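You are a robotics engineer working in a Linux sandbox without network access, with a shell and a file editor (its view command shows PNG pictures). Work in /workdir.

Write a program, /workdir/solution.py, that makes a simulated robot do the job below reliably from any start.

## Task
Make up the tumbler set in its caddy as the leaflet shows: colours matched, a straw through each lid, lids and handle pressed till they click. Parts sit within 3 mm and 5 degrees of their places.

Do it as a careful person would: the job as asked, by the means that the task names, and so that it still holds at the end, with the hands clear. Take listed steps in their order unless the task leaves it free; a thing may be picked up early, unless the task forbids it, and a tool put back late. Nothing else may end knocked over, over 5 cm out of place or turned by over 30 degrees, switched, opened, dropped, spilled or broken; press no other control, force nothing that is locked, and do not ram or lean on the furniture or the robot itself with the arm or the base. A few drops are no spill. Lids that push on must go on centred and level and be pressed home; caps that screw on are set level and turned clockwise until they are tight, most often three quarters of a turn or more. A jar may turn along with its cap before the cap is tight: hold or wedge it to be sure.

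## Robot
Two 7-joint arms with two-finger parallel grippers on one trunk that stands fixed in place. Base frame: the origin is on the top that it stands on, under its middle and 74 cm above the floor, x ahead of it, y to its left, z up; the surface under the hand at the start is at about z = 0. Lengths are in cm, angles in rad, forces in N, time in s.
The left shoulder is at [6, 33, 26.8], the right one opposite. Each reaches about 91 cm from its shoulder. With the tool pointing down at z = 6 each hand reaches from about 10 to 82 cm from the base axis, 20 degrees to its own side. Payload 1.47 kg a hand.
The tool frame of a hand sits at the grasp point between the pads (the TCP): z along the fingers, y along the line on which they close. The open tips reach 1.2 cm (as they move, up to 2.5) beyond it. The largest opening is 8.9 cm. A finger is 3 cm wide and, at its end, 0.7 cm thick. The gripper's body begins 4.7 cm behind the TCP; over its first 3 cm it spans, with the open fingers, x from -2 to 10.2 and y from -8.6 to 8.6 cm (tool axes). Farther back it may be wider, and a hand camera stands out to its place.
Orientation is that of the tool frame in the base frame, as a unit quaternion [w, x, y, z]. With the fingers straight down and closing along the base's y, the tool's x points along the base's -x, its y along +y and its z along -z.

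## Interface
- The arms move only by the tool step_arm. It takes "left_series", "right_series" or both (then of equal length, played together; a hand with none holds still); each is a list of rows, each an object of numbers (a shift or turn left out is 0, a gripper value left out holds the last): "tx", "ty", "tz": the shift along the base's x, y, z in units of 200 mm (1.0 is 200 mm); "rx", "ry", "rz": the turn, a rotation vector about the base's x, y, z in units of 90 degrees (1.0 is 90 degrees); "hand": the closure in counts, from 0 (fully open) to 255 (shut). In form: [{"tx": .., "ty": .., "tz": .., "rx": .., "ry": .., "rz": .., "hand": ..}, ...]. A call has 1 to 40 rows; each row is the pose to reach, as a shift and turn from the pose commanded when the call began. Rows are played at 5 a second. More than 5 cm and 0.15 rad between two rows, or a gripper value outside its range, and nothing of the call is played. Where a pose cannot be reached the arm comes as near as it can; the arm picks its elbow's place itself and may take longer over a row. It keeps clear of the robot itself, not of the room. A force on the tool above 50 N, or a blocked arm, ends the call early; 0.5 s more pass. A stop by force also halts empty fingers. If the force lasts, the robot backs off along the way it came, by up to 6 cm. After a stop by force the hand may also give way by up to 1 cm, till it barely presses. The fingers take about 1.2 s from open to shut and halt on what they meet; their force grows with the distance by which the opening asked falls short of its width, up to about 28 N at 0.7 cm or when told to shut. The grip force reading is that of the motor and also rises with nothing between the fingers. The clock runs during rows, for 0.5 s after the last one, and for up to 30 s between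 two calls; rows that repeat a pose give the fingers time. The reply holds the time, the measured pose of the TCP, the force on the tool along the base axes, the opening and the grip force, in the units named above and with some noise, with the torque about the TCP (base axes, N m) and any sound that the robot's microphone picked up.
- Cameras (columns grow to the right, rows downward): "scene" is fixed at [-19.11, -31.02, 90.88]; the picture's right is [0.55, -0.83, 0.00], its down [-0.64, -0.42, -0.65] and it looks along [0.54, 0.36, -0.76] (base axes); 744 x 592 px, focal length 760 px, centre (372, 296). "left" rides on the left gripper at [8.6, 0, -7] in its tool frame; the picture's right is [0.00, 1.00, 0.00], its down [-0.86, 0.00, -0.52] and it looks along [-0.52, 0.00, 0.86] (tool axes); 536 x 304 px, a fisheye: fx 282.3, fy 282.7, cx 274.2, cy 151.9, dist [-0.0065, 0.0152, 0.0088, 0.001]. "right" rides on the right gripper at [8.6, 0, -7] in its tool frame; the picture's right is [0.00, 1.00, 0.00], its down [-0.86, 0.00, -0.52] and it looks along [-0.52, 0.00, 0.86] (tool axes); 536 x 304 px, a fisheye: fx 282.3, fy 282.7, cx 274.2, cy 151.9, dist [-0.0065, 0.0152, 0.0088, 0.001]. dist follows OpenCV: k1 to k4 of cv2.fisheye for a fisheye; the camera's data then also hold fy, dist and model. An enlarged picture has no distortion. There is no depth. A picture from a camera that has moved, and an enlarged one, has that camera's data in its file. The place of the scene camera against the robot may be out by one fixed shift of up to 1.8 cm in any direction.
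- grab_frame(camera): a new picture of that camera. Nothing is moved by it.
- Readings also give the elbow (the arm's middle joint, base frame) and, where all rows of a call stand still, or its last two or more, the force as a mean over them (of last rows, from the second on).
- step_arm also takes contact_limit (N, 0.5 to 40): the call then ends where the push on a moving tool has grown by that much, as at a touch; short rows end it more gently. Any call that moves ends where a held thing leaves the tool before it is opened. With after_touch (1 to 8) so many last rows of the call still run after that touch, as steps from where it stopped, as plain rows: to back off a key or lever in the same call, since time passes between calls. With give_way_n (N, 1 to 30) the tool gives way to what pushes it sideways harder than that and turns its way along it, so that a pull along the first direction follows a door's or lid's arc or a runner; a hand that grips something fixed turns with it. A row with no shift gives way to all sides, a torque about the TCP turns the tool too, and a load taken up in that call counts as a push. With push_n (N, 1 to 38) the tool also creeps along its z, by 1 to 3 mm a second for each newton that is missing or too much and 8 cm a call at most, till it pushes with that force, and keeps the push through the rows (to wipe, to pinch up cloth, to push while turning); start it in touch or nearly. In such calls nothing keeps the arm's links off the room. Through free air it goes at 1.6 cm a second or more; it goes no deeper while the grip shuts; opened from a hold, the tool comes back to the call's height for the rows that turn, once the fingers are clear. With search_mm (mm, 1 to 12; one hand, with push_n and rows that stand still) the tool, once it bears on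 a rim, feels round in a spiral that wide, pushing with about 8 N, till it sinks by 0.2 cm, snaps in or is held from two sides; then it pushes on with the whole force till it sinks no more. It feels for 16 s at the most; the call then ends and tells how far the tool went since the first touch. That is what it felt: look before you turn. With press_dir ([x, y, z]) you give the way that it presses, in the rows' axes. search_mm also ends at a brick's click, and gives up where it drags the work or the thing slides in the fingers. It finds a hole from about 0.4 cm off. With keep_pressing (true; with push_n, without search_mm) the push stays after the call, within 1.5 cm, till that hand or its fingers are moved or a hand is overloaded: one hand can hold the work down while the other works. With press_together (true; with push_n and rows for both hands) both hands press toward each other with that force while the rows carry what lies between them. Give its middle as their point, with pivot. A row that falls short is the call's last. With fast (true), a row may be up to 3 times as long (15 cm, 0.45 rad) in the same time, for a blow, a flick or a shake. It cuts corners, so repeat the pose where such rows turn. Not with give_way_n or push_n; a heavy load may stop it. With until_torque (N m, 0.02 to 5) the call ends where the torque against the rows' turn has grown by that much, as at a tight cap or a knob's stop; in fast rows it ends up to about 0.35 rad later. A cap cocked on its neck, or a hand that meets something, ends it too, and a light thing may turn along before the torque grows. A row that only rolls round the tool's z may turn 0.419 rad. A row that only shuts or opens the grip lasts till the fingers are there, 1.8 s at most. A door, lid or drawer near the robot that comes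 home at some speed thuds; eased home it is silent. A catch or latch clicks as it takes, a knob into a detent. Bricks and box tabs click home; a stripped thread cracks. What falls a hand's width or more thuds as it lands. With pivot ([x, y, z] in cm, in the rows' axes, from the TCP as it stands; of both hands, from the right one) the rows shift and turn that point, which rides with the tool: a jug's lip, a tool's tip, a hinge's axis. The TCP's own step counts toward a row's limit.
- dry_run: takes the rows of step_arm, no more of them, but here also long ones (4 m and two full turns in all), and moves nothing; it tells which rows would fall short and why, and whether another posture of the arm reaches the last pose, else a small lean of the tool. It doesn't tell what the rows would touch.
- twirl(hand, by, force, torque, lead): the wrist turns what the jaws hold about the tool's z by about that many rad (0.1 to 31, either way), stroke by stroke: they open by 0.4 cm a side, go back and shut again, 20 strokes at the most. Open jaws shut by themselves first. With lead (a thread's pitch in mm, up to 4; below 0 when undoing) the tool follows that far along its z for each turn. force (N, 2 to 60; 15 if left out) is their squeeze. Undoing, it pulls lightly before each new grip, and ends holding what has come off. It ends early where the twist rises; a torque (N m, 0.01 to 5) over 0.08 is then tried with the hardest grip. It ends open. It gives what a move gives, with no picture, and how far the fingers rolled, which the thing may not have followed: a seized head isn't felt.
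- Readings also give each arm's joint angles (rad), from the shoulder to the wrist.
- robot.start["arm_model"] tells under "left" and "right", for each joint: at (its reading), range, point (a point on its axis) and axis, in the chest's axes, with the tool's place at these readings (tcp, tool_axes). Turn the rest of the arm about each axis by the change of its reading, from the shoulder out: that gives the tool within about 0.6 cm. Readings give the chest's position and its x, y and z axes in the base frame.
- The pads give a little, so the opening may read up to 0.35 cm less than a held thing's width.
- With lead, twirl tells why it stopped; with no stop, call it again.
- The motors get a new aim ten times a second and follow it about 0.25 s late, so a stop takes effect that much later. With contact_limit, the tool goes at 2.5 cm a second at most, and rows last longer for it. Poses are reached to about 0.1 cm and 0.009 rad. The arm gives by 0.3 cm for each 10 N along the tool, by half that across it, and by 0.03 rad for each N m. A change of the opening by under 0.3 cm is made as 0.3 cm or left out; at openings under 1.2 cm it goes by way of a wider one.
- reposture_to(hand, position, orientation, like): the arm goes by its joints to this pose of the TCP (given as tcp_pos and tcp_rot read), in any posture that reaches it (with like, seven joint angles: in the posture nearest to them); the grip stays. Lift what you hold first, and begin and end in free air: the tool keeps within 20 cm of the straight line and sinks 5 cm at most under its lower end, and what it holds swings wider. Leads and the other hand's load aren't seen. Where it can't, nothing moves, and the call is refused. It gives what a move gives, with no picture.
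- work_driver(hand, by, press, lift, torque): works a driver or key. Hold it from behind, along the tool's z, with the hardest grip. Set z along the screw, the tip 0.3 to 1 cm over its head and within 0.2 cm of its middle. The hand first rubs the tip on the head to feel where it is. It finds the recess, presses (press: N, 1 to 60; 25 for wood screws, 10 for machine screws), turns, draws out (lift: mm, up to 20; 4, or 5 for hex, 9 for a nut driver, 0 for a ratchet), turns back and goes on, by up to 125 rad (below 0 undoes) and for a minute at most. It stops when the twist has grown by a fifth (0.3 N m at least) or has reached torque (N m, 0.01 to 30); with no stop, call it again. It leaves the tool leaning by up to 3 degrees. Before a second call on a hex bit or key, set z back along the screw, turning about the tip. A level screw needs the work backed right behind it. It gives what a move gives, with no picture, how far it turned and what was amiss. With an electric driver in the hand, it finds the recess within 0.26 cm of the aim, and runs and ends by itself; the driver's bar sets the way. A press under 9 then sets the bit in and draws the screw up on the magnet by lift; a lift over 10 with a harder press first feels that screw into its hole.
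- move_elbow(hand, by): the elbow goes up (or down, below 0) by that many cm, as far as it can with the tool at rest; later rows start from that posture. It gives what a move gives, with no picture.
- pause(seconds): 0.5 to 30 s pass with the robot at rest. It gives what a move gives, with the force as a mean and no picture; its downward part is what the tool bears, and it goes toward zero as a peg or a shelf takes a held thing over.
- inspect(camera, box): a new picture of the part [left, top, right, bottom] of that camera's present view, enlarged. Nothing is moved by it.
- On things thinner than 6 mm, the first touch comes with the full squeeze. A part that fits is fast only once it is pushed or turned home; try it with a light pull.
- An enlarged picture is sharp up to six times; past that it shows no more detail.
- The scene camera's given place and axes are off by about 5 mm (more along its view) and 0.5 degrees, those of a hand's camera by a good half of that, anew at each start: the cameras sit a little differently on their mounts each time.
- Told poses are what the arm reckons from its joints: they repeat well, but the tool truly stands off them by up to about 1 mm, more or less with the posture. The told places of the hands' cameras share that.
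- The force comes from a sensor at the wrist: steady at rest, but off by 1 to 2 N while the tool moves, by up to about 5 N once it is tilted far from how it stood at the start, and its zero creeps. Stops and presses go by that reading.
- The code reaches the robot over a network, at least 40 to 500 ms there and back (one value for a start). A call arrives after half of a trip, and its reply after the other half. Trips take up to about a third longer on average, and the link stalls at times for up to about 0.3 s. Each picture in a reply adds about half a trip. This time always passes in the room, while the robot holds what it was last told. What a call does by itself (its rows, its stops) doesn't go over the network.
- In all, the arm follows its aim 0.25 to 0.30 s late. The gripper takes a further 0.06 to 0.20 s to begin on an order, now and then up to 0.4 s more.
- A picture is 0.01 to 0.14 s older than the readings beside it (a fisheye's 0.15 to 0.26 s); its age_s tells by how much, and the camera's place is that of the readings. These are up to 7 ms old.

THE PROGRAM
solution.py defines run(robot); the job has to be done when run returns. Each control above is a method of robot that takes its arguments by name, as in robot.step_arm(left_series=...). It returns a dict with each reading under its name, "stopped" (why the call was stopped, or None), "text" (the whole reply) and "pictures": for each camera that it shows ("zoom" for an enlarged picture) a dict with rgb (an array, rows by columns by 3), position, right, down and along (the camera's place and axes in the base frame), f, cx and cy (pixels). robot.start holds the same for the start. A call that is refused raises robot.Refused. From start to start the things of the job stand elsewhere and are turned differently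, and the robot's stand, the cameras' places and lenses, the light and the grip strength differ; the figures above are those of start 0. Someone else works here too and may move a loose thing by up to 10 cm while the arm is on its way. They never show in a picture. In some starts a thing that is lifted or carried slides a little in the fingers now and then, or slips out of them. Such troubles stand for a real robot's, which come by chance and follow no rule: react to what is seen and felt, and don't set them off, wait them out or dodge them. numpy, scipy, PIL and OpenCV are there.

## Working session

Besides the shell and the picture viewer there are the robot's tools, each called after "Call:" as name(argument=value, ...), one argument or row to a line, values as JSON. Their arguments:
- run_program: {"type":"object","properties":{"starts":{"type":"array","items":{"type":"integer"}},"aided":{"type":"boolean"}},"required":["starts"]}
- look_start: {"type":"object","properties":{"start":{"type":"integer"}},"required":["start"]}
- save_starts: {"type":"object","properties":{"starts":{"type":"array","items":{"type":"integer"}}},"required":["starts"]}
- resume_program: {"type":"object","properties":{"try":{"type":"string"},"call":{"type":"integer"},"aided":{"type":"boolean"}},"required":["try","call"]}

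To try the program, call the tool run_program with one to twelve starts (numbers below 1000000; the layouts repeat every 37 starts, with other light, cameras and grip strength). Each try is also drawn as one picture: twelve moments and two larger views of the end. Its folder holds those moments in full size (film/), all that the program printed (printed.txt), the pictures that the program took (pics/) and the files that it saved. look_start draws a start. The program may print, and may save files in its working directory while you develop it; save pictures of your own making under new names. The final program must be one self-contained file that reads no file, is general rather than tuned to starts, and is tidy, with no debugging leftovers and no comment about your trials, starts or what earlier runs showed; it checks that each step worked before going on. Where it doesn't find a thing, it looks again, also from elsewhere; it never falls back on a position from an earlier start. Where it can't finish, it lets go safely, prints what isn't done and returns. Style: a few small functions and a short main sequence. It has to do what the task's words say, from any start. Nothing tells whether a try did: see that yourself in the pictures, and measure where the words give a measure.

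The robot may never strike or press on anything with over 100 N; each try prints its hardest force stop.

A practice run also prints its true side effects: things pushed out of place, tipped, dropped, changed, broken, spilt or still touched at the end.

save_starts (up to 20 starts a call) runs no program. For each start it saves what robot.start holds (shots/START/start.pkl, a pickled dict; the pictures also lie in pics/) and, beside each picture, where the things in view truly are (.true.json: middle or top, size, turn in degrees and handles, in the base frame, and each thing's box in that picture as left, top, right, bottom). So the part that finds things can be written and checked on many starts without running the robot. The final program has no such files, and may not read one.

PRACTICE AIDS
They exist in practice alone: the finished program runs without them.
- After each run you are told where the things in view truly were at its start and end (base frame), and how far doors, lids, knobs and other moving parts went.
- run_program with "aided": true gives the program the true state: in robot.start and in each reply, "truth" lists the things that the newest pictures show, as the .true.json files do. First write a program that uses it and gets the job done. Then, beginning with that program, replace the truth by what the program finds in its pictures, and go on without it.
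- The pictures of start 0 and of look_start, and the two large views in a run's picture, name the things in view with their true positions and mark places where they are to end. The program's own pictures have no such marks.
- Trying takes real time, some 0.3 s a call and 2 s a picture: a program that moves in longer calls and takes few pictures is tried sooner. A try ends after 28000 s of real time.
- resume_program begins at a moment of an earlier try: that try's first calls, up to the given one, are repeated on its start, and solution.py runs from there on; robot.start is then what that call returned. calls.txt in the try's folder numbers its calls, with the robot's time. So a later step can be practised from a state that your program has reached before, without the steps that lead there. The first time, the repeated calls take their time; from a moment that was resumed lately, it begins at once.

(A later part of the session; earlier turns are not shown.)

```bash
cd /workdir && F='s/ F \[.*\] j/ j/; s/  */ /g'; grep -n "" runs/039_start37/log.txt | sed -n '/pick green straw/,/pick blue straw/p' | grep -v "seek\|scores\|locate_caddy\|fallen" | sed "$F" | cut -d: -f2- | cut -c1-215 | awk '/ dry /{n++; if(n>5) next} {print}' | head -50
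```

```text
 361 827 pick green straw
 361 827 costs [0. 0.01 0.02 0.05 0.06]
 367 837 fit#58 pick q0.78 d[-0.21 -0.12 0. ] t[0. 0. 0.] -> [ 26.79 -21.62 0.6 ]
 369 844 touch right False [ 26.83 -21.64 17.13] roll 2 tilt [0.31 0.27 0. ] gap 2.57 j [ 0.3 -0.8 0.2]
 370 844 fit#59 pick q0.74 d[-0.06 -0.06 0. ] t[0. 0. 0.] -> [ 26.72 -21.68 0.6 ]
 371 847 seize right None [ 26.83 -21.65 17.14] roll 2 tilt [0.28 0.16 0. ] gap 0.79 j [ 0.3 -0.8 0.2]
 373 850 place right
 374 850 dry (r24 az29 z38 roll2 t0,0) (r50 az77 z38 roll50 t-0,0) (r53 az80 z38 roll47 t0,0) (r53 az80 z18 roll47 t0,0) right hand would fall short: row 7 (row 7: the arm would meet the other arm; short by 8.2 cm a
 375 850 dry (r24 az29 z38 roll2 t0,0) (r50 az77 z38 roll50 t-0,-0) (r53 az80 z38 roll47 t0,0) (r53 az80 z18 roll47 t0,0) right hand would fall short: row 7 (row 7: the arm would meet the other arm; short by 8.2 cm 
 376 850 dry (r24 az29 z38 roll2 t0,0) (r49 az78 z38 roll34 t-0,0) (r53 az80 z38 roll32 t0,0) (r53 az80 z18 roll32 t0,0) right hand would fall short: row 7 (row 7: the arm would meet the other arm; short by 6.9 cm a
 377 850 dry (r24 az29 z38 roll2 t0,0) (r49 az78 z38 roll34 t-0,-0) (r53 az80 z38 roll32 t0,0) (r53 az80 z18 roll32 t0,0) right hand would fall short: row 7 (row 7: the arm would meet the other arm; short by 6.9 cm 
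 378 850 dry (r24 az29 z38 roll2 t0,0) (r51 az76 z38 roll65 t-0,-0) (r53 az80 z38 roll62 t0,0) (r53 az80 z18 roll62 t0,0) right hand would fall short: row 6, 7 (row 6: the arm would meet the other arm; short by 1.5 
 415 850 set_down right
 419 886 touch right False [30.02 5.02 4.48] roll -13 tilt [ 0.06 -72.32 -0. ] gap 0.79 j [1.2 1. 0. ]
Trouble: the right hand cannot bring the green straw to its place
 424 893 survey
 425 895 SHORT [[1.866, 0.021, -0.36, 3.079, 0.723, -1.22, -0.026]]
Trouble: the right hand did not get through: out of reach
 429 901 SHORT [[1.864, 0.021, -0.358, 3.077, 0.724, -1.22, -0.026]]
 429 901 survey
 447 946 SHORT [[-0.129, -0.087, -1.068, 1.527, 3.063, -1.651, -3.032]]
 448 953 reposture right [-1.276, -0.536, -0.016, 1.977, -0.005, 1.7, 0.021]
 461 984 gs:(23.0,-12.5) bs:(41.0,16.0 ax[-0.71 -0.71 0. ]) hh:(40.0,-33.4 ax[-0.07 1. 0.02])
 461 984 pick green straw
 461 984 costs [0. 0. 0.01 0.01 0.03]
 466 1002 fit#64 pick q0.70 d[-0.11 0.09 0. ] t[0. 0. 0.] -> [ 22.89 -12.41 0.6 ]
 468 1009 touch right False [ 22.89 -12.38 17.12] roll -6 tilt [ 0.24 0.27 -0. ] gap 2.57 j [-0.2 -1.1 0.9]
 469 1009 fit#65 pick q0.75 d[-0.04 -0.04 0. ] t[0. 0. 0.] -> [ 22.85 -12.45 0.6 ]
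 470 1011 seize right None [ 22.89 -12.39 17.11] roll -6 tilt [0.09 0.21 0. ] gap 0.79 j [-0.2 -1.1 0.9]
 472 1015 place right
 483 1023 fit#66 place q0.99 d[ 0.03 -0.12 0. ] t[0. 0. 0.] -> [15.46 18.93 12.1 ]
 484 1023 fit#67 regard q0.84 d[-0.04 0.12 -0.07] t[-0.1 0. 0. ] -> [14.01 22.61 36.49]
 484 1023 held green straw truth-est [-0.01 -0.11 -0.13] tilt 0 est 0.9
 486 1029 foot [-0.05 -0.08 15.54]
 489 1043 touch right True [15.57 18.92 17.74] roll -149 tilt [0.28 0.61 0. ] gap 0.79 j [-0.6 -0.8 1.7]
 489 1043 foot [ 0.12 -0.08 0.07]
 492 1047 fit#68 confirm q0.54 d[ 0. -0.01 0. ] t[0. 0. 0.] -> [15.47 18.93 1.25]
 492 1047 pick blue straw
```

```bash
cd /workdir && wc -l dev/main.py && sed -n 1,360p dev/main.py
```

```text
1048 dev/main.py
"""Makes up the tumbler set in its caddy: tumblers, lids, straws, handle. Lengths are in cm."""
from collections import namedtuple
from contextlib import suppress
from itertools import cycle, product

import cv2
import numpy as np
from numpy.linalg import inv, norm
from scipy.ndimage import gaussian_filter1d, map_coordinates
from scipy.spatial.transform import Rotation

X, Y, Z = np.eye(3)
DEG = np.pi / 180


class Miss(Exception):
    """A step did not go as it should."""


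class Misfit(Miss):
    """A part did not go into its seat, though the seat is where it should be."""


# ------------------------------------------------------------------ poses (4 x 4 matrices)

def frame(place=(0, 0, 0), turn=(0, 0, 0)):
    pose = np.eye(4)
    pose[:3, :3], pose[:3, 3] = Rotation.from_rotvec(turn).as_matrix(), place
    return pose


def spin(angle, axis=Z):
    return frame(turn=angle * axis)


def above(pose, height):
    return frame(height * Z) @ pose


def at(pose, points):
    return np.asarray(points) @ pose[:3, :3].T + pose[:3, 3]


def turn_of(pose):
    return Rotation.from_matrix(pose[:3, :3]).as_rotvec()


def unit(vectors):
    return vectors / (norm(vectors, axis=-1, keepdims=True) + 1e-9)


def hoop(radius, z, count=12):
    angles = np.arange(count) * 2 * np.pi / count
    return np.c_[radius * np.cos(angles), radius * np.sin(angles), np.full(count, z)]


def lattice(xs, ys, zs):
    return np.array(list(product(xs, ys, zs)), float)


def flanks(side, length):
    """Points beside a lying rod, and beyond its ends."""
    beyond = [-2, -1.5, -1, length + 1, length + 1.5, length + 2]
    return np.r_[lattice([0], (-side, side), np.linspace(0, length, 9)), lattice([0], [0], beyond)]


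def pointing(place, heading, lean=0):
    """The tool pointing down, its camera toward the heading, its fingers leaning that way."""
    return frame(place, heading * Z) @ DOWN @ spin(lean, Y)


def upright(pose):
    """The tool's pose without its lean."""
    return pointing(pose[:3, 3], np.arctan2(pose[0, 1], -pose[1, 1]))


def lying(radius, length, slopes):
    """Poses of a rod that lies on the table, or with one end on something, in any direction."""
    return [yaw @ frame((radius + max(0, -length * np.sin(slope))) * Z, (90 * DEG - slope) * Y)
            for yaw in YAWS for slope in np.radians(slopes)]


def leaning(heights, tilts):
    """Poses of a thing that stands askew on something."""
    return [yaw @ frame(height * Z, tilt * DEG * Y) for yaw, height, tilt in product(YAWS[::10], heights, tilts)]


def on_axis(pose, point):
    """The nearest point on the pose's z axis."""
    return at(pose, at(inv(pose), point) * Z)


def stands(pose):
    """Whether it is about upright, either way up."""
    return abs(pose[2, 2]) > .9


def plumb(pose):
    return abs(pose[2, 2]) > .9999


def by_top(grasp):
    """Whether a thing with this pose in the tool frame is held from its top."""
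    return grasp[2, 2] < -.8


DOWN = spin(np.pi, X)
HEADINGS = np.radians(np.arange(0, 360, 15))
YAWS = [spin(angle * DEG) for angle in range(0, 360, 3)]


# ------------------------------------------------------------------ the things

# Chroma (r - g, g - b) / (r + g + b) of each material, where the table counts as white.
CHROMA = {'pink': (.14, -.03), 'green': (-.16, .12), 'blue': (-.11, -.23), 'wood': (.09, .08)}
SHADES = [*CHROMA, 'dark', 'line', 'gleam']
RING_ANGLES = {'pink': 0, 'green': 120, 'blue': 240}

# How far a fit may shift and turn a pose, along and about its own axes.
STANDING, TURNING = (1, 1, 0, 0, 0, 0), (1, 1, 0, 0, 0, .2)
FREE, LOOSE = (1, 1, 1, .1, .1, .05), (.4, .4, .4, .02, .02, .1)

# At a tube's outline its shade falls (sign 1), rises (-1) or changes either way (0).
# It shows from above only (face 1), from below only (-1) or from all sides (0).
Tube = namedtuple('Tube', 'shade sign radius low high bore pose ends face', defaults=(0, np.eye(4), (-1, 1), 0))


class Thing:
    """A shape of tubes along its z axis, and where it belongs: at an offset on its host."""
    rests = ()              # (poses it may rest in, marks that then tell it from afar), the likeliest first
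    odd_rests = ()          # the same, where the marks may mislead and the outline has to decide
    proof = .5              # the share of its outline that a close look has to show
    slack = FREE            # how far such a look may move it where it does not stand plumb
    turns = HEADINGS        # the turns about its axis in which it fits its seat
    clicks = False

    def __init__(self, name, tubes, host=None, offset=None, seated=False):
        self.name, self.tubes, self.host, self.offset, self.seated = name, tubes, host, offset, seated
        self.pose, self.offered, self.clicked, self.tried = None, False, False, []
        self.skin = np.concatenate([
            at(tube.pose, hoop(tube.radius, z, int(4 * tube.radius) + 4)) for tube in tubes
            for z in np.linspace(tube.low, tube.high, int((tube.high - tube.low) / 1.5) + 2)])

    @property
    def seat(self):
        return self.host.pose @ self.offset

    @property
    def span(self):
        """How wide it is between the fingers, taken as it rests."""
        return self.width if stands(self.pose) else self.girth

    @property
    def done(self):
        return self.seated and (self.clicked or not self.clicks)

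    def spine(self, pose):
        return list(at(pose, lattice([0], [0], np.arange(0, self.top, 2))))

    def likenesses(self, pose):
        """Other poses that look like this one from afar."""
        return []

    def guesses(self, pose, reach=.8):
        """Starts (handicap, pose, reach) for a fit near the pose."""
        return [(0, pose, .3), (.03, pose, reach), *((.08, other, reach) for other in self.likenesses(pose))]


class Caddy(Thing):
    def __init__(self):
        super().__init__('caddy', [Tube('dark', 1, 9.58, 0, .55)])
        self.socket = Thing('socket', [Tube('dark', 1, .82, 3.83, 3.83)], self, np.eye(4), True)
        self.rings = {colour: Thing(colour + ' ring', [Tube(colour, 1, 2.89, .6, 3, 2.41)], self,
                                    spin(angle * DEG) @ frame(5.8 * X), True)
                      for colour, angle in RING_ANGLES.items()}
        rings = [(colour, .45, at(ring.offset, hoop(2.6, 3))) for colour, ring in self.rings.items()]
        self.rests = [(YAWS, [('dark', .3, hoop(9, 1)), ('dark', -.3, hoop(10.5, 1)), *rings])]


class Tumbler(Thing):
    width, girth, top, hold, depth = 4.92, 4.85, 12.5, 11, 2.4

    def __init__(self, colour, ring):
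        tubes = [Tube(colour, 1, 2.53, 5.2, 12.3, ends=[1]), Tube(colour, 1, 2.33, .15, 2.5, ends=[-1]),
                 Tube('dark', 1, 2.22, 12.5, 12.5, face=1)]
        super().__init__(colour + ' tumbler', tubes, ring, frame(.6 * Z))
        upright = [(colour, .6, np.r_[hoop(1.5, 2), hoop(1.5, 6)]), (colour, -.6, hoop(4.5, 2)),
                   ('dark', .6, hoop(1.3, 12)), ('dark', -.4, hoop(3.5, 12))]
        fallen = [(colour, 2, lattice([0], (-1.5, 0, 1.5), range(1, 12))), (colour, -3, flanks(4, 12.5))]
        self.rests = [([np.eye(4)], upright)]
        self.odd_rests = [(leaning([1], (2, 12)), upright), (lying(2.45, 12.5, (0, 15, -15)), fallen)]

    def likenesses(self, pose):
        return [] if stands(pose) else [pose @ frame(12.5 * Z, np.pi * Y)]


class Lid(Thing):
    width, girth, top, hold, depth = 5.87, 5.87, 1.55, 2.3, 1
    clicks, press_gap = True, 2.6

    def __init__(self, colour, tumbler):
        tubes = [Tube(colour, 1, 2.92, 0, 1.38), Tube(colour, -1, .93, 1.55, 2.2, face=1),
                 Tube(colour, -1, .46, 1.05, 1.05, face=-1)]
        super().__init__(colour + ' lid', tubes, tumbler, frame(11.5 * Z))
        marks = [(colour, 1.3, hoop(2.2, 1)), (colour, -1, hoop(4, 1)), (colour, -.3, hoop(.3, 2))]
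        self.rests = [([np.eye(4)], marks)]
        marks = [*marks, (colour, -.8, hoop(2, 8))]
        self.odd_rests = [(leaning((1, 3), (2, 20)), marks), (leaning([12], (2, 20)), marks)]

    def likenesses(self, pose):
        return [pose @ frame(2.2 * Z, np.pi * Y)]


class Straw(Thing):
    width, girth, top, hold, depth = .81, .81, 17.5, 16.5, 13.05
    proof, slack = .3, LOOSE

    def __init__(self, colour, lid):
        tubes = [Tube('dark', 0, .4, 0, 17.4, ends=[-1]), Tube('dark', 1, .33, 17.5, 17.5)]
        super().__init__(colour + ' straw', tubes, lid, frame(-10.85 * Z))
        rod, elbow_room = lattice([0], [0], range(1, 18)), lattice([0], (-4, 4), (-3, 0, 3))
        in_block = [('line', .64, rod[:6:-1]), ('wood', .32, hoop(1.5, 3.5)), ('dark', .11, [17.5 * Z]),
                    ('dark', -.17, rod[7:14])]
        fallen = [('line', 1.33, rod), ('gleam', .28, rod), ('gleam', -.77, flanks(1.5, 17.5)), ('dark', -.39, rod),
                  ('line', -.14, elbow_room)]
        self.rests = [([frame(.6 * Z)], in_block), (lying(.4, 17.5, (0, 6)), fallen)]


class Handle(Thing):
    width, girth, top, hold, depth = 1.2, 1.6, 23.1, 21.8, 3.4
    turns, proof, slack = (0, np.pi), .3, LOOSE
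    clicks, press_gap = True, 0

    def __init__(self, socket):
        eye = frame(20.6 * Z, 90 * DEG * Y)
        tubes = [Tube('dark', 0, .8, 0, 17.5, ends=[-1]), Tube('dark', 1, 2.5, -.6, .6, 1.6, eye)]
        super().__init__('handle', tubes, socket, frame(.6 * Z))
        rod = np.linspace(.7, 17, 10)
        around = np.r_[lattice([0], (-1.8, 1.8), rod), lattice([0], [0], (-1, -1.5, -2, 24, 24.5, 25))]
        marks = [('dark', .7, lattice([0], [0], rod)), ('dark', .5, at(eye, hoop(2.05, 0))),
                 ('dark', -.2, [eye[:3, 3]]), ('dark', -1, around)]
        self.odd_rests = [(lying(.8, 20, (0, 9, 18, -9, -18)), marks)]


# ------------------------------------------------------------------ seeing

CORNER, CELL, CELLS = np.array([-20., -75, 1]), np.array([.5, .5, 1]), (190, 320, 18)
GRID = np.moveaxis(np.indices(CELLS), 0, -1) * CELL + CORNER
FADES = {'dark': (55, 61), 'line': (48, 62)}    # so far ahead these shades are print on the leaflet or a box
FINGER_ROW = 190        # the fingers fill a hand camera's picture from this row down


def camera_pose(picture):
    return np.r_[np.transpose([picture[k] for k in ('right', 'down', 'along', 'position')]), [[0, 0, 0, 1]]]


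def pixels(lens, pose, points):
    rays = at(inv(pose), points)
    if 'dist' in lens:
        angle = np.arctan2(norm(rays[..., :2], axis=-1), rays[..., 2])[..., None]
        flat = unit(rays[..., :2]) * angle * np.polyval([*lens['dist'][::-1], 1], angle ** 2)
    else:
        flat = rays[..., :2] / np.maximum(rays[..., 2:], .1)
    return flat * (lens['f'], lens.get('fy', lens['f'])) + (lens['cx'] - .5, lens['cy'] - .5)


def table_tint(picture):
    total = picture['rgb'].sum(2)
    return np.median(picture['rgb'][total >= np.median(total)], axis=0)


class View:
    """A picture of an arm's camera, split into how much of each shade it shows."""

    def __init__(self, arm, picture):
        self.arm, self.lens = arm, picture
        self.load = at(arm.pose @ arm.grasp, arm.thing.skin) if arm.thing else None
        rgb = cv2.GaussianBlur((picture['rgb'] / arm.tint).astype(np.float32), (0, 0), .7)
        rgb /= np.percentile(rgb.max(2), 75)
        self.total, self.shades = rgb.sum(2), {'dark': 1 - 2 * rgb.max(2) + rgb.min(2)}
        u, v = rgb[..., 0] - rgb[..., 1], rgb[..., 1] - rgb[..., 2]
        for shade, (a, b) in CHROMA.items():
            self.shades[shade] = np.maximum(a * u + b * v - 1.5 * abs(a * v - b * u), 0) / (a * a + b * b) / 2

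    @property
    def pose(self):
        return camera_pose(self.lens) @ self.arm.mount

    def sample(self, shade, points):
        """The shade where these points appear; nan outside the picture."""
        where = np.moveaxis(pixels(self.lens, self.pose, points), -1, 0)[::-1]
        return map_coordinates(self.shades[shade], where, order=1, cval=np.nan)

    def window(self):
        """1 where neither the fingers nor their load are in the way."""
        window = np.zeros_like(self.total)
        window[:FINGER_ROW] = 1
        if self.load is not None:
            cv2.fillConvexPoly(window, cv2.convexHull(pixels(self.lens, self.pose, self.load).astype(np.int32)), 0)
        return window

    def masks(self):
        """For each of SHADES, 1 where the picture shows it and 0 where not."""
        gleams, strokes = (cv2.morphologyEx(np.log(self.total + .3), kind, np.ones((9, 9)))
                           for kind in (cv2.MORPH_TOPHAT, cv2.MORPH_BLACKHAT))
        thin = [20 * (gleams + strokes), 25 * cv2.dilate(gleams, np.ones((3, 3)))]
        shares = [5.5 * self.shades[shade] / (self.total + .2) for shade in CHROMA]
        return np.clip(np.array([*shares, 3.5 * self.shades['dark'], *thin]) - 1, 0, 1)


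def fuse(views):
    """For each shade, how far the views agree that it fills each cell over the table."""
    points = GRID.reshape(CELLS[0], -1, 3)
    filled, weights = np.zeros((len(SHADES), *points.shape[:2]), np.float32), .1
    for view in views:
        u, v = np.moveaxis(pixels(view.lens, view.pose, points).astype(np.float32), -1, 0)
        weight = unit(points - view.pose[:3, 3])[..., 2] ** 4 * cv2.remap(view.window(), u, v, cv2.INTER_NEAREST)
        filled += weight * [cv2.remap(mask, u, v, cv2.INTER_LINEAR) for mask in view.masks()]
        weights = weights + weight
    for shade, fade in FADES.items():
        filled[SHADES.index(shade)] *= np.interp(points[..., 0], fade, (1, 0))
    return (filled / weights).reshape(-1, *CELLS)


def cells_near(point, radius):
    return norm((GRID - point)[..., :2], axis=-1) < radius


def match(filled, poses, marks, taken):
    """The best score of the marks (shade, weight, points) anywhere but near the spots taken, and its pose."""
    shades = np.concatenate([[SHADES.index(shade)] * len(points) for shade, _, points in marks])
    weights = np.concatenate([[weight / len(points)] * len(points) for _, weight, points in marks])
    points = np.concatenate([points for *_, points in marks])
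    free = np.pad(np.ones(np.subtract(CELLS[:2], 60), np.uint8), 30)
    for x, y in (np.reshape(taken, (-1, 3)) - CORNER)[:, :2] / CELL[:2]:
        cv2.circle(free, (round(y), round(x)), 6, 0, -1)
    strides, best = np.array(filled.strides) // filled.itemsize, (0, None)
    for pose in poses:
        cells = np.rint(at(pose, points) / CELL - Z).astype(int)
        cells[:, 2] = cells[:, 2].clip(0, CELLS[2] - 1)
        seeds = np.argwhere(filled[shades[0], ..., cells[0, 2]] * free > .3) - cells[0, :2]
        index = (seeds @ strides[1:3])[:, None] + np.c_[shades, cells] @ strides
        scores = filled.take(index, mode='clip') @ weights
        if len(seeds) and scores.max() > best[0]:
            best = scores.max(), frame([*seeds[scores.argmax()] * CELL[:2] + CORNER[:2], 0]) @ pose
    return best


def outline(tube, pose, eye):
    """Points of the tube's outline as seen from the eye, and the way out across it at each."""
    pose = pose @ tube.pose
    eye, radial = at(inv(pose), eye), hoop(1, 0, 48)
    points, outward = [], []
    for face, (radius, wall) in product(tube.ends, ((tube.radius, 1), (tube.bore, -1))):
        rim = radial * radius + (tube.high if face > 0 else tube.low) * Z
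        ray = eye - rim
        shows = (face * ray[:, 2] * wall * (radial * ray).sum(1) < 0) & (radius > 0)
        steep = unit(ray)[:, 2]
        shows &= ((wall > 0) | (abs(steep) > .5)) & ((tube.face == 0) | (tube.face * steep > .35))
        across = unit(np.cross(np.cross(Z, radial), ray))
```

```bash
cd /workdir && sed -n 360,720p dev/main.py
```

```text
        across = unit(np.cross(np.cross(Z, radial), ray))
        across *= np.sign((across * (wall * radial + face * Z)).sum(1, keepdims=True))
        points.append(rim[shows])
        outward.append(across[shows])
    length = tube.high - tube.low
    heights = np.linspace(tube.low + .3, tube.high - .3, max(int(length / .4), 8))[:, None]
    for side in (-1, 1) if length > 1 and norm(eye[:2]) > tube.radius else ():
        across = spin(np.arctan2(eye[1], eye[0]) + side * np.arccos(tube.radius / norm(eye[:2])))[:3, 0]
        points.append(across * tube.radius + heights * Z)
        outward.append(across + 0 * heights)
    return at(pose, np.concatenate(points)), np.concatenate(outward) @ pose[:3, :3].T


def edges(view, tube, pose, reach):
    """The outline points in the picture, how far out the edge lies at each, and how clear it is."""
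    points, outward = outline(tube, pose, view.pose[:3, 3])
    steps = np.linspace(-1.3, 1.3, 27) * reach
    profile = view.sample(tube.shade, points[:, None] + outward[:, None] * steps[:, None])
    seen = ~np.isnan(profile).any(1)
    slope = gaussian_filter1d(profile[seen], 1.5, axis=1, order=1)
    slope = np.maximum(-tube.sign * slope if tube.sign else abs(slope), 0)
    peak = slope[:, 3:-3].argmax(1) + 3
    before, top, after = (slope[np.arange(len(peak)), peak + k] for k in (-1, 0, 1))
    clear = np.clip(top / .01 - .3, 0, 1) * (top > np.maximum(before, after))
    offset = steps[peak] + (after - before) / (4 * top - 2 * before - 2 * after + 1e-9) * reach / 10
    return points[seen], outward[seen], offset * (clear > 0), clear


def fit(views, tubes, pose, slack, reach, mount_slack=(0,) * 6):
    """Shifts and turns the pose, by about its slack, till the outline lies on the edges seen.

    Returns the pose and the share of the outline that agrees. With mount_slack it also corrects
    how the views' camera sits on its hand.
    """
    scale, moved = np.r_[slack, mount_slack], np.zeros(12)
    for span in np.geomspace(reach, .2, 6):
        rows, offsets, clear = [], [], []
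        for view, tube in product(views, tubes):
            points, outward, offset, sure = edges(view, tube, pose, span)
            row = []
            for body, sign in ((pose, 1), (view.pose, -1)):
                way = sign * outward @ body[:3, :3]
                row += [way, np.cross(at(inv(body), points), way)]
            rows.append(np.hstack(row) * scale)
            offsets.append(offset)
            clear.append(sure)
        rows, offsets, clear = map(np.concatenate, (rows, offsets, clear))
        step = np.zeros(12)
        for tolerance in span * np.array([1, .6, .4, .3, .3]):
            weighted = rows.T * clear * 25 / (1 + ((offsets - rows @ step) / tolerance) ** 2) ** 2
            step = np.linalg.solve(weighted @ rows + np.eye(12), weighted @ offsets - moved)
        moved += step
        shift, turn, mount_shift, mount_turn = (step * scale).reshape(4, 3)
        pose = pose @ frame(shift, turn)
        views[0].arm.mount = views[0].arm.mount @ frame(mount_shift, mount_turn)
    telling = norm(rows[:, :6], axis=1)
    agreeing = telling * clear * (abs(offsets - rows @ step) < .08)
    return pose, agreeing.sum() / (telling.sum() + 1e-9) * min(len(clear) / 20, 1)


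def best_fit(views, tubes, guesses, slack):
    """The fit that agrees best, of those from each guess (handicap, pose, reach)."""
    fits = [fit(views, tubes, pose, slack, reach) for _, pose, reach in guesses]
    return fits[np.argmax([share - guess[0] for guess, (_, share) in zip(guesses, fits)])]


def spot(filled, thing, taken=()):
    """Roughly where the thing rests, by its marks alone; None if nowhere."""
    matches = (match(filled, poses, marks, taken) for poses, marks in thing.rests)
    return next((pose for score, pose in matches if score > .7), None)


def seek(filled, views, thing, taken):
    """Of the odd rests that the marks hint at, the one whose outline shows best; None if none does."""
    found = []
    for poses, marks in thing.odd_rests:
        spent = list(taken)
        for _ in range(3):
            score, pose = match(filled, poses, marks, spent)
            if score < .4:
                break
            spent += thing.spine(pose)
            near = sorted(views, key=lambda view: norm(view.pose[:3, 3] - at(pose, thing.top / 2 * Z)))
            pose, share = best_fit(near[:5], thing.tubes, thing.guesses(pose, 1), FREE)
            found += [(score + 3 * share, pose)] if share > .4 * thing.proof else []
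    return max(found, key=lambda option: option[0], default=(0, None))[1]


# ------------------------------------------------------------------ an arm

TRAVEL_HEIGHT, CEILING = 30, 21


def tip(gap):
    """How far the fingers reach beyond the TCP at this opening."""
    return np.interp(gap, (1.6, 3, 5, 5.9, 7, 8.9), (2.5, 2.45, 2.25, 2.1, 1.87, 1.2))


def hand(gap):
    """The gripper, its camera and the wrist as balls (x, y, z, radius) in the tool frame."""
    finger = [(x, gap / 2 + out, tip(gap) - back, radius) for x in (-.8, .8)
              for out, back, radius in ((.45, .7, .7), (.8, 2.2, .9), (1.6, 4.6, 1.4), (2.6, 7.6, 1.7))]
    half = np.array([*finger, (0, 3, -8.6, 3.8)])
    return np.r_[half, half * (1, -1, 1, 1), [(5, 0, -8, 2.4), (8.8, 0, -8, 2.9), (-1.5, 0, -12, 4),
                                              (0, 0, -17, 5), (0, 0, -23, 5.5)]]


class Arm:
    def __init__(self, robot, side):
        self.robot, self.side, self.sign = robot, side, 1 if side == 'left' else -1
        self.base = np.array([6., 33 * self.sign, 0])
        self.thing = self.grasp = None      # what it holds, and that thing's pose in the tool frame
        self.clicked = self.calibrated = False
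        self.note(robot.start)
        self.lens = robot.start['pictures'][side]
        self.camera, self.mount = inv(self.pose) @ camera_pose(self.lens), np.eye(4)
        self.tint = table_tint(self.lens)

    def note(self, reply):
        turn = Rotation.from_quat(np.roll(reply[self.side + '_tcp_rot'], -1)).as_rotvec()
        self.pose = frame(reply[self.side + '_tcp_pos'], turn)
        self.gap, self.force = reply[self.side + '_finger_gap'], np.array(reply[self.side + '_force'])
        self.joints = reply[self.side + '_joint angles']
        self.clicked |= 'snap' in reply['text']

    def polar(self, pose):
        """Radius, azimuth, height, roll and tilt of a pose as the arm's base sees it."""
        x, y, z = pose[:3, 3] - self.base
        local = spin(-np.arctan2(y, x)) @ pose @ DOWN
        roll = np.arctan2(local[1, 0] - local[0, 1], local[0, 0] + local[1, 1])
        if abs(roll) > 155 * DEG and roll * self.sign * self.joints[6] < 0:
            roll -= np.sign(roll) * 2 * np.pi
        return np.r_[np.hypot(x, y), np.arctan2(y, x), z, roll, turn_of(spin(-roll) @ local)]

    def strain(self, pose):
        """0 for an easy pose, more near the limits of the joints, inf beyond them."""
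        radius, azimuth, _, roll = self.polar(pose)[:4]
        shoulder = at(inv(pose), self.base + 26.8 * Z)
        span = np.hypot(norm(shoulder[:2]) - 7.6, shoulder[2] + 24.7)
        if not 10 < span < 63 or abs(roll) > 152 * DEG or abs(azimuth) > 150 * DEG:
            return np.inf
        wrist = norm((at(pose, -25 * Z) - self.base)[:2])
        return .1 * roll ** 2 + max(0, span - 55, 18 - span) * .3 + max(0, 17 - wrist)

    def path(self, start, goal, pace=1):
        """Poses from start to goal, round the arm's base, so that the wrist never winds up."""
        a, b = self.polar(start), self.polar(goal)
        radius, azimuth, z, roll, *tilt = b - a
        count = max(norm([radius, azimuth * max(a[0], b[0]), z]) / 4, (abs(azimuth + roll) + norm(tilt)) / .13)
        poses = [frame(self.base, v[1] * Z) @ frame((v[0], 0, v[2]), v[3] * Z) @ frame(turn=v[4:]) @ DOWN
                 for v in np.linspace(a, b, int(count / pace) + 2)[1:]]
        for pose in poses:
            pose[0, 3] = min(pose[0, 3], max(start[0, 3], goal[0, 3], 40))
        return poses

    def rows(self, poses, **more):
        shifts = [np.r_[(pose - self.pose)[:3, 3] / 20, turn_of(pose @ inv(self.pose)) / (90 * DEG)]
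                  for pose in poses]
        return {self.side + '_series': [dict(zip(('tx', 'ty', 'tz', 'rx', 'ry', 'rz'), map(float, shift)), **more)
                                        for shift in shifts]}

    def can(self, *goals):
        stops = [self.pose, *goals]
        poses = [pose for a, b in zip(stops, stops[1:]) for pose in self.path(a, b, pace=4)]
        return 'every row is in reach' in self.robot.dry_run(**self.rows(poses))['text']

    def play(self, poses, **options):
        """Moves through the poses; returns why it was stopped, if it was."""
        for first in range(0, len(poses), 20):
            reply = self.robot.step_arm(**self.rows(poses[first:first + 20]), **options)
            self.note(reply)
            if self.thing and self.gap < self.width - .35:
                name, self.thing = self.thing.name, None
                raise Miss(f'the {name} slipped out of the fingers')
            if reply['stopped']:
                return reply['stopped']

    def go(self, goal, **options):
        stopped = self.play(self.path(self.pose, goal) + [goal], **options)
        if stopped or norm((goal - self.pose)[:3, 3]) > .7:
            raise Miss(f'the {self.side} hand did not get through: {stopped or "out of reach"}')

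    def creep(self, goal):
        self.go(goal, contact_limit=6)

    def touch(self, goal):
        """Moves straight down toward the goal till something is felt; tells whether it was."""
        start = above(goal, self.pose[2, 3] - goal[2, 3])
        return bool(self.play(self.path(start, goal, pace=.07), contact_limit=5))

    def bear_down(self):
        """Presses down on one spot, harder and harder till something clicks, and eases off the way it came."""
        spot, unloaded, back = self.pose, self.force[2], np.eye(4)
        for _ in range(16):
            if self.clicked or self.force[2] - unloaded > 40:
                break
            goal = above(spot, self.pose[2, 3] - spot[2, 3] - .22)
            back = back @ self.pose @ inv(goal)
            self.play([goal])
        self.play([back @ self.pose] * 3 + [above(back @ self.pose, 2)])

    def clear(self, pose, thing=None, grasp=None):
        """The pose, raised till the hand and its load pass over all that stands on the table."""
        thing, grasp = (thing, grasp) if thing else (self.thing, self.grasp)
        lowest = at(pose @ grasp, thing.skin)[:, 2].min() if thing else np.inf
        return above(pose, max(0, TRAVEL_HEIGHT - pose[2, 3], CEILING - lowest))

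    def rise(self):
        if self.clear(self.pose)[2, 3] > self.pose[2, 3] + .5:
            self.go(self.clear(self.pose))

    def unwind(self):
        """Brings the elbow back over the shoulder where it has wandered to one side."""
        if abs(self.joints[2]) > 1:
            self.play(self.path(self.pose, above(self.clear(self.pose), 8)))
            _, azimuth, _, roll = self.polar(self.pose)[:4] * self.sign
            with suppress(self.robot.Refused):
                self.note(self.robot.reposture_to(
                    hand=self.side, position=self.pose[:3, 3].tolist(), like=[-azimuth, 0, 0, 2, 0, 1.4, roll],
                    orientation=np.roll(Rotation.from_matrix(self.pose[:3, :3]).as_quat(), 1).tolist()))

    def travel(self, goal):
        self.rise()
        self.go(self.clear(goal))

    def park(self):
        """Goes aside; with a load it stays over the table."""
        place = np.array((28, 40, 40) if self.thing else (14, 62, 40)) * (1, self.sign, 1)
        if norm((self.pose[:3, 3] - place)[:2]) > 2:
            self.travel(pointing(place, 75 * DEG * self.sign * (not self.thing)))

    def open(self, gap):
        self.thing = None
        self.note(self.robot.step_arm(**self.rows([self.pose], hand=float(np.clip((8.95 - gap) / .0351, 0, 255)))))

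    def back_off(self):
        """Draws an empty hand back from whatever it has reached for."""
        if not self.thing:
            self.open(self.gap + 2)
            self.play(self.path(self.pose, self.pose @ frame(-7 * Z)))

    def seize(self, thing, pose, width):
        self.open(0)
        if abs(self.gap - width) > .35:
            raise Miss(f'the fingers missed the {thing.name}')
        grasp = inv(self.pose) @ pose
        grasp = frame(turn=np.cross(grasp[:3, 2], unit(grasp[:3, 2] * (X + Z)))) @ grasp   # the pads square it
        self.thing, self.grasp, self.width = thing, frame(-grasp[1, 3] * Y) @ grasp, self.gap

    def balls(self):
        """The hand with its load, as balls in the tool frame."""
        skin = at(self.grasp, self.thing.skin[::5])
        return np.r_[hand(self.width + LEEWAY), np.c_[skin, np.full(len(skin), .3)]]

    def aimed(self, pose, point, ray):
        """The pose, shifted level till the camera sees the point along this ray (tool axes)."""
        eye, ray = (pose @ self.camera)[:3, 3], pose[:3, :3] @ ray
        return frame(point - eye - ray * (point[2] - eye[2]) / ray[2]) @ pose

    def look(self, points=None):
        """A view, enlarged round the points if they fill a small enough part of it."""
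        picture = None
        if points is not None:
            spots = pixels(self.lens, self.pose @ self.camera, points)
            height, width = self.lens['rgb'].shape[:2]
            low, high = spots.min(0).clip(0), np.minimum(spots.max(0), (width, height))
            size = int(max(80, (high - low).max() + 40))
            if size <= height:
                left, top = np.clip((low + high - size) / 2, 0, (width - size, height - size)).astype(int).tolist()
                box = [left, top, left + size, top + size]
                picture = self.robot.inspect(camera=self.side, box=box)['pictures']['zoom']
        picture = picture or self.robot.grab_frame(camera=self.side)['pictures'][self.side]
        self.pose = camera_pose(picture) @ inv(self.camera)
        return View(self, picture)

    def find(self, thing, guess):
        """The thing's exact pose near the guess; a Miss if the camera does not show it there."""
        view = self.look(at(guess, thing.skin))
        pose, share = best_fit([view], thing.tubes, thing.guesses(guess), STANDING if plumb(guess) else thing.slack)
        if plumb(guess) and share < 1.3 * thing.proof:
            askew, better = best_fit([view], thing.tubes, thing.guesses(pose), thing.slack)
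            pose, share = (askew, better) if better > share + .1 and abs(askew[2, 2]) < .996 else (pose, share)
        if share < thing.proof:
            raise Miss(f'the {thing.name} is not where it should be')
        return pose

    def regard(self):
        """Sees how the load hangs in the fingers, as it may have slid or swung there."""
        load = self.pose @ self.grasp
        pads = upright(self.pose @ frame(Z))
        tubes = [tube._replace(pose=inv(pads) @ load @ tube.pose) for tube in self.thing.tubes]
        guesses = [(.02 * abs(slid) + .05 * abs(swung), pads @ frame(slid * Z, swung * DEG * Y), .35)
                   for slid in (0, -.5, .5, -1, 1, 1.5) for swung in (0, -1.5, 1.5, -3, 3, -5, 5)]
        view = self.look(at(load, self.thing.skin))
        seen, share = best_fit([view], tubes, guesses, (.25, .1, .5, .004, .015, .004))
        if share > .3:
            self.grasp = inv(self.pose) @ seen @ inv(pads) @ load


# ------------------------------------------------------------------ the job

SURVEY = ((19, 12, 180), (19, -2, -90), (19, 10, 0), (44, 13, -90), (40, 22, 0), (32, 50, 90))
LEANS = np.radians([0, 15, -15, 30, -30])
PECKS = (0 * X, .25 * X, -.25 * X, .25 * Y, -.25 * Y)
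LEEWAY = 1.8            # how much wider than a thing the fingers open round it
MEETING = np.array([33., 0, 42])
MAST = hoop(6.5, 40, 24) - 2 * X
TRIES = 9               # for each kind of part


def grips(thing):
    """Poses in which a hand can take the thing as it rests, each with a cost."""
    if stands(thing.pose):
        height = thing.hold if thing.pose[2, 2] > 0 else thing.top - thing.hold
        ways = [(0, height, 0, heading, 0) for heading in HEADINGS]
    else:
        along = np.arctan2(thing.pose[1, 2], thing.pose[0, 2])
        sways = (0, .35, -.35) if thing.girth > 3 else (0,)
        ways = [(abs(2 * share - 1) + 4 * abs(sway), share * thing.top, 1, along + flip, sway)
                for share, flip, sway in product((.1, .2, .3, .4, .5, .6), (0, np.pi), sways)]
    tips = lattice((-1.5, 1.5), np.array((-1, 1)) * (thing.span + LEEWAY + 1.4) / 2, [tip(thing.span)])
    for lean, (cost, height, lift, heading, sway) in product(LEANS, ways):
        pose = pointing(at(thing.pose, height * Z), heading, lean) @ spin(sway, X)
        up = unit(Z - pose[:3, 1] * pose[2, 1])
        cost += 3 * abs(lean) + .5 * lift * max(0, pose[0, 3] - 42)
        yield cost, frame(up * max(lift, (.2 - at(pose, tips)[:, 2].min()) / up[2])) @ pose


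class Job:
    def __init__(self, robot):
        self.robot, self.arms = robot, [Arm(robot, 'left'), Arm(robot, 'right')]
        self.caddy, self.wood, self.lost = Caddy(), np.zeros((0, 3)), True
        self.shifts = cycle([0 * X, 3 * X, 2 * (X - Y - Z), 2 * (X + Y - Z)])     # each survey from other places
        self.tumblers = [Tumbler(colour, ring) for colour, ring in self.caddy.rings.items()]
        self.lids = [Lid(*pair) for pair in zip(RING_ANGLES, self.tumblers)]
        self.straws = [Straw(*pair) for pair in zip(RING_ANGLES, self.lids)]
        self.handle = Handle(self.caddy.socket)
        self.parts = [*self.tumblers, *self.lids, *self.straws, self.handle]
        self.things = [self.caddy, self.caddy.socket, *self.caddy.rings.values(), *self.parts]

    def holder(self, thing):
        return next((arm for arm in self.arms if arm.thing is thing), None)

    def other(self, arm):
        return self.arms[arm is self.arms[0]]

    def use(self, arm):
        """Makes room for this arm and readies it."""
        self.other(arm).park()
        arm.unwind()
        return arm

    # ---- finding things

    def survey(self):
        """Looks over the whole table with both hands and finds the caddy and the loose parts."""
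        views, shift = [], next(self.shifts)
        for arm in self.arms:
            arm.rise()
        for arm, (x, y, heading) in product(self.arms, SURVEY):
            self.use(arm).travel(pointing(shift + (x, y * arm.sign, 42), heading * DEG * arm.sign))
```

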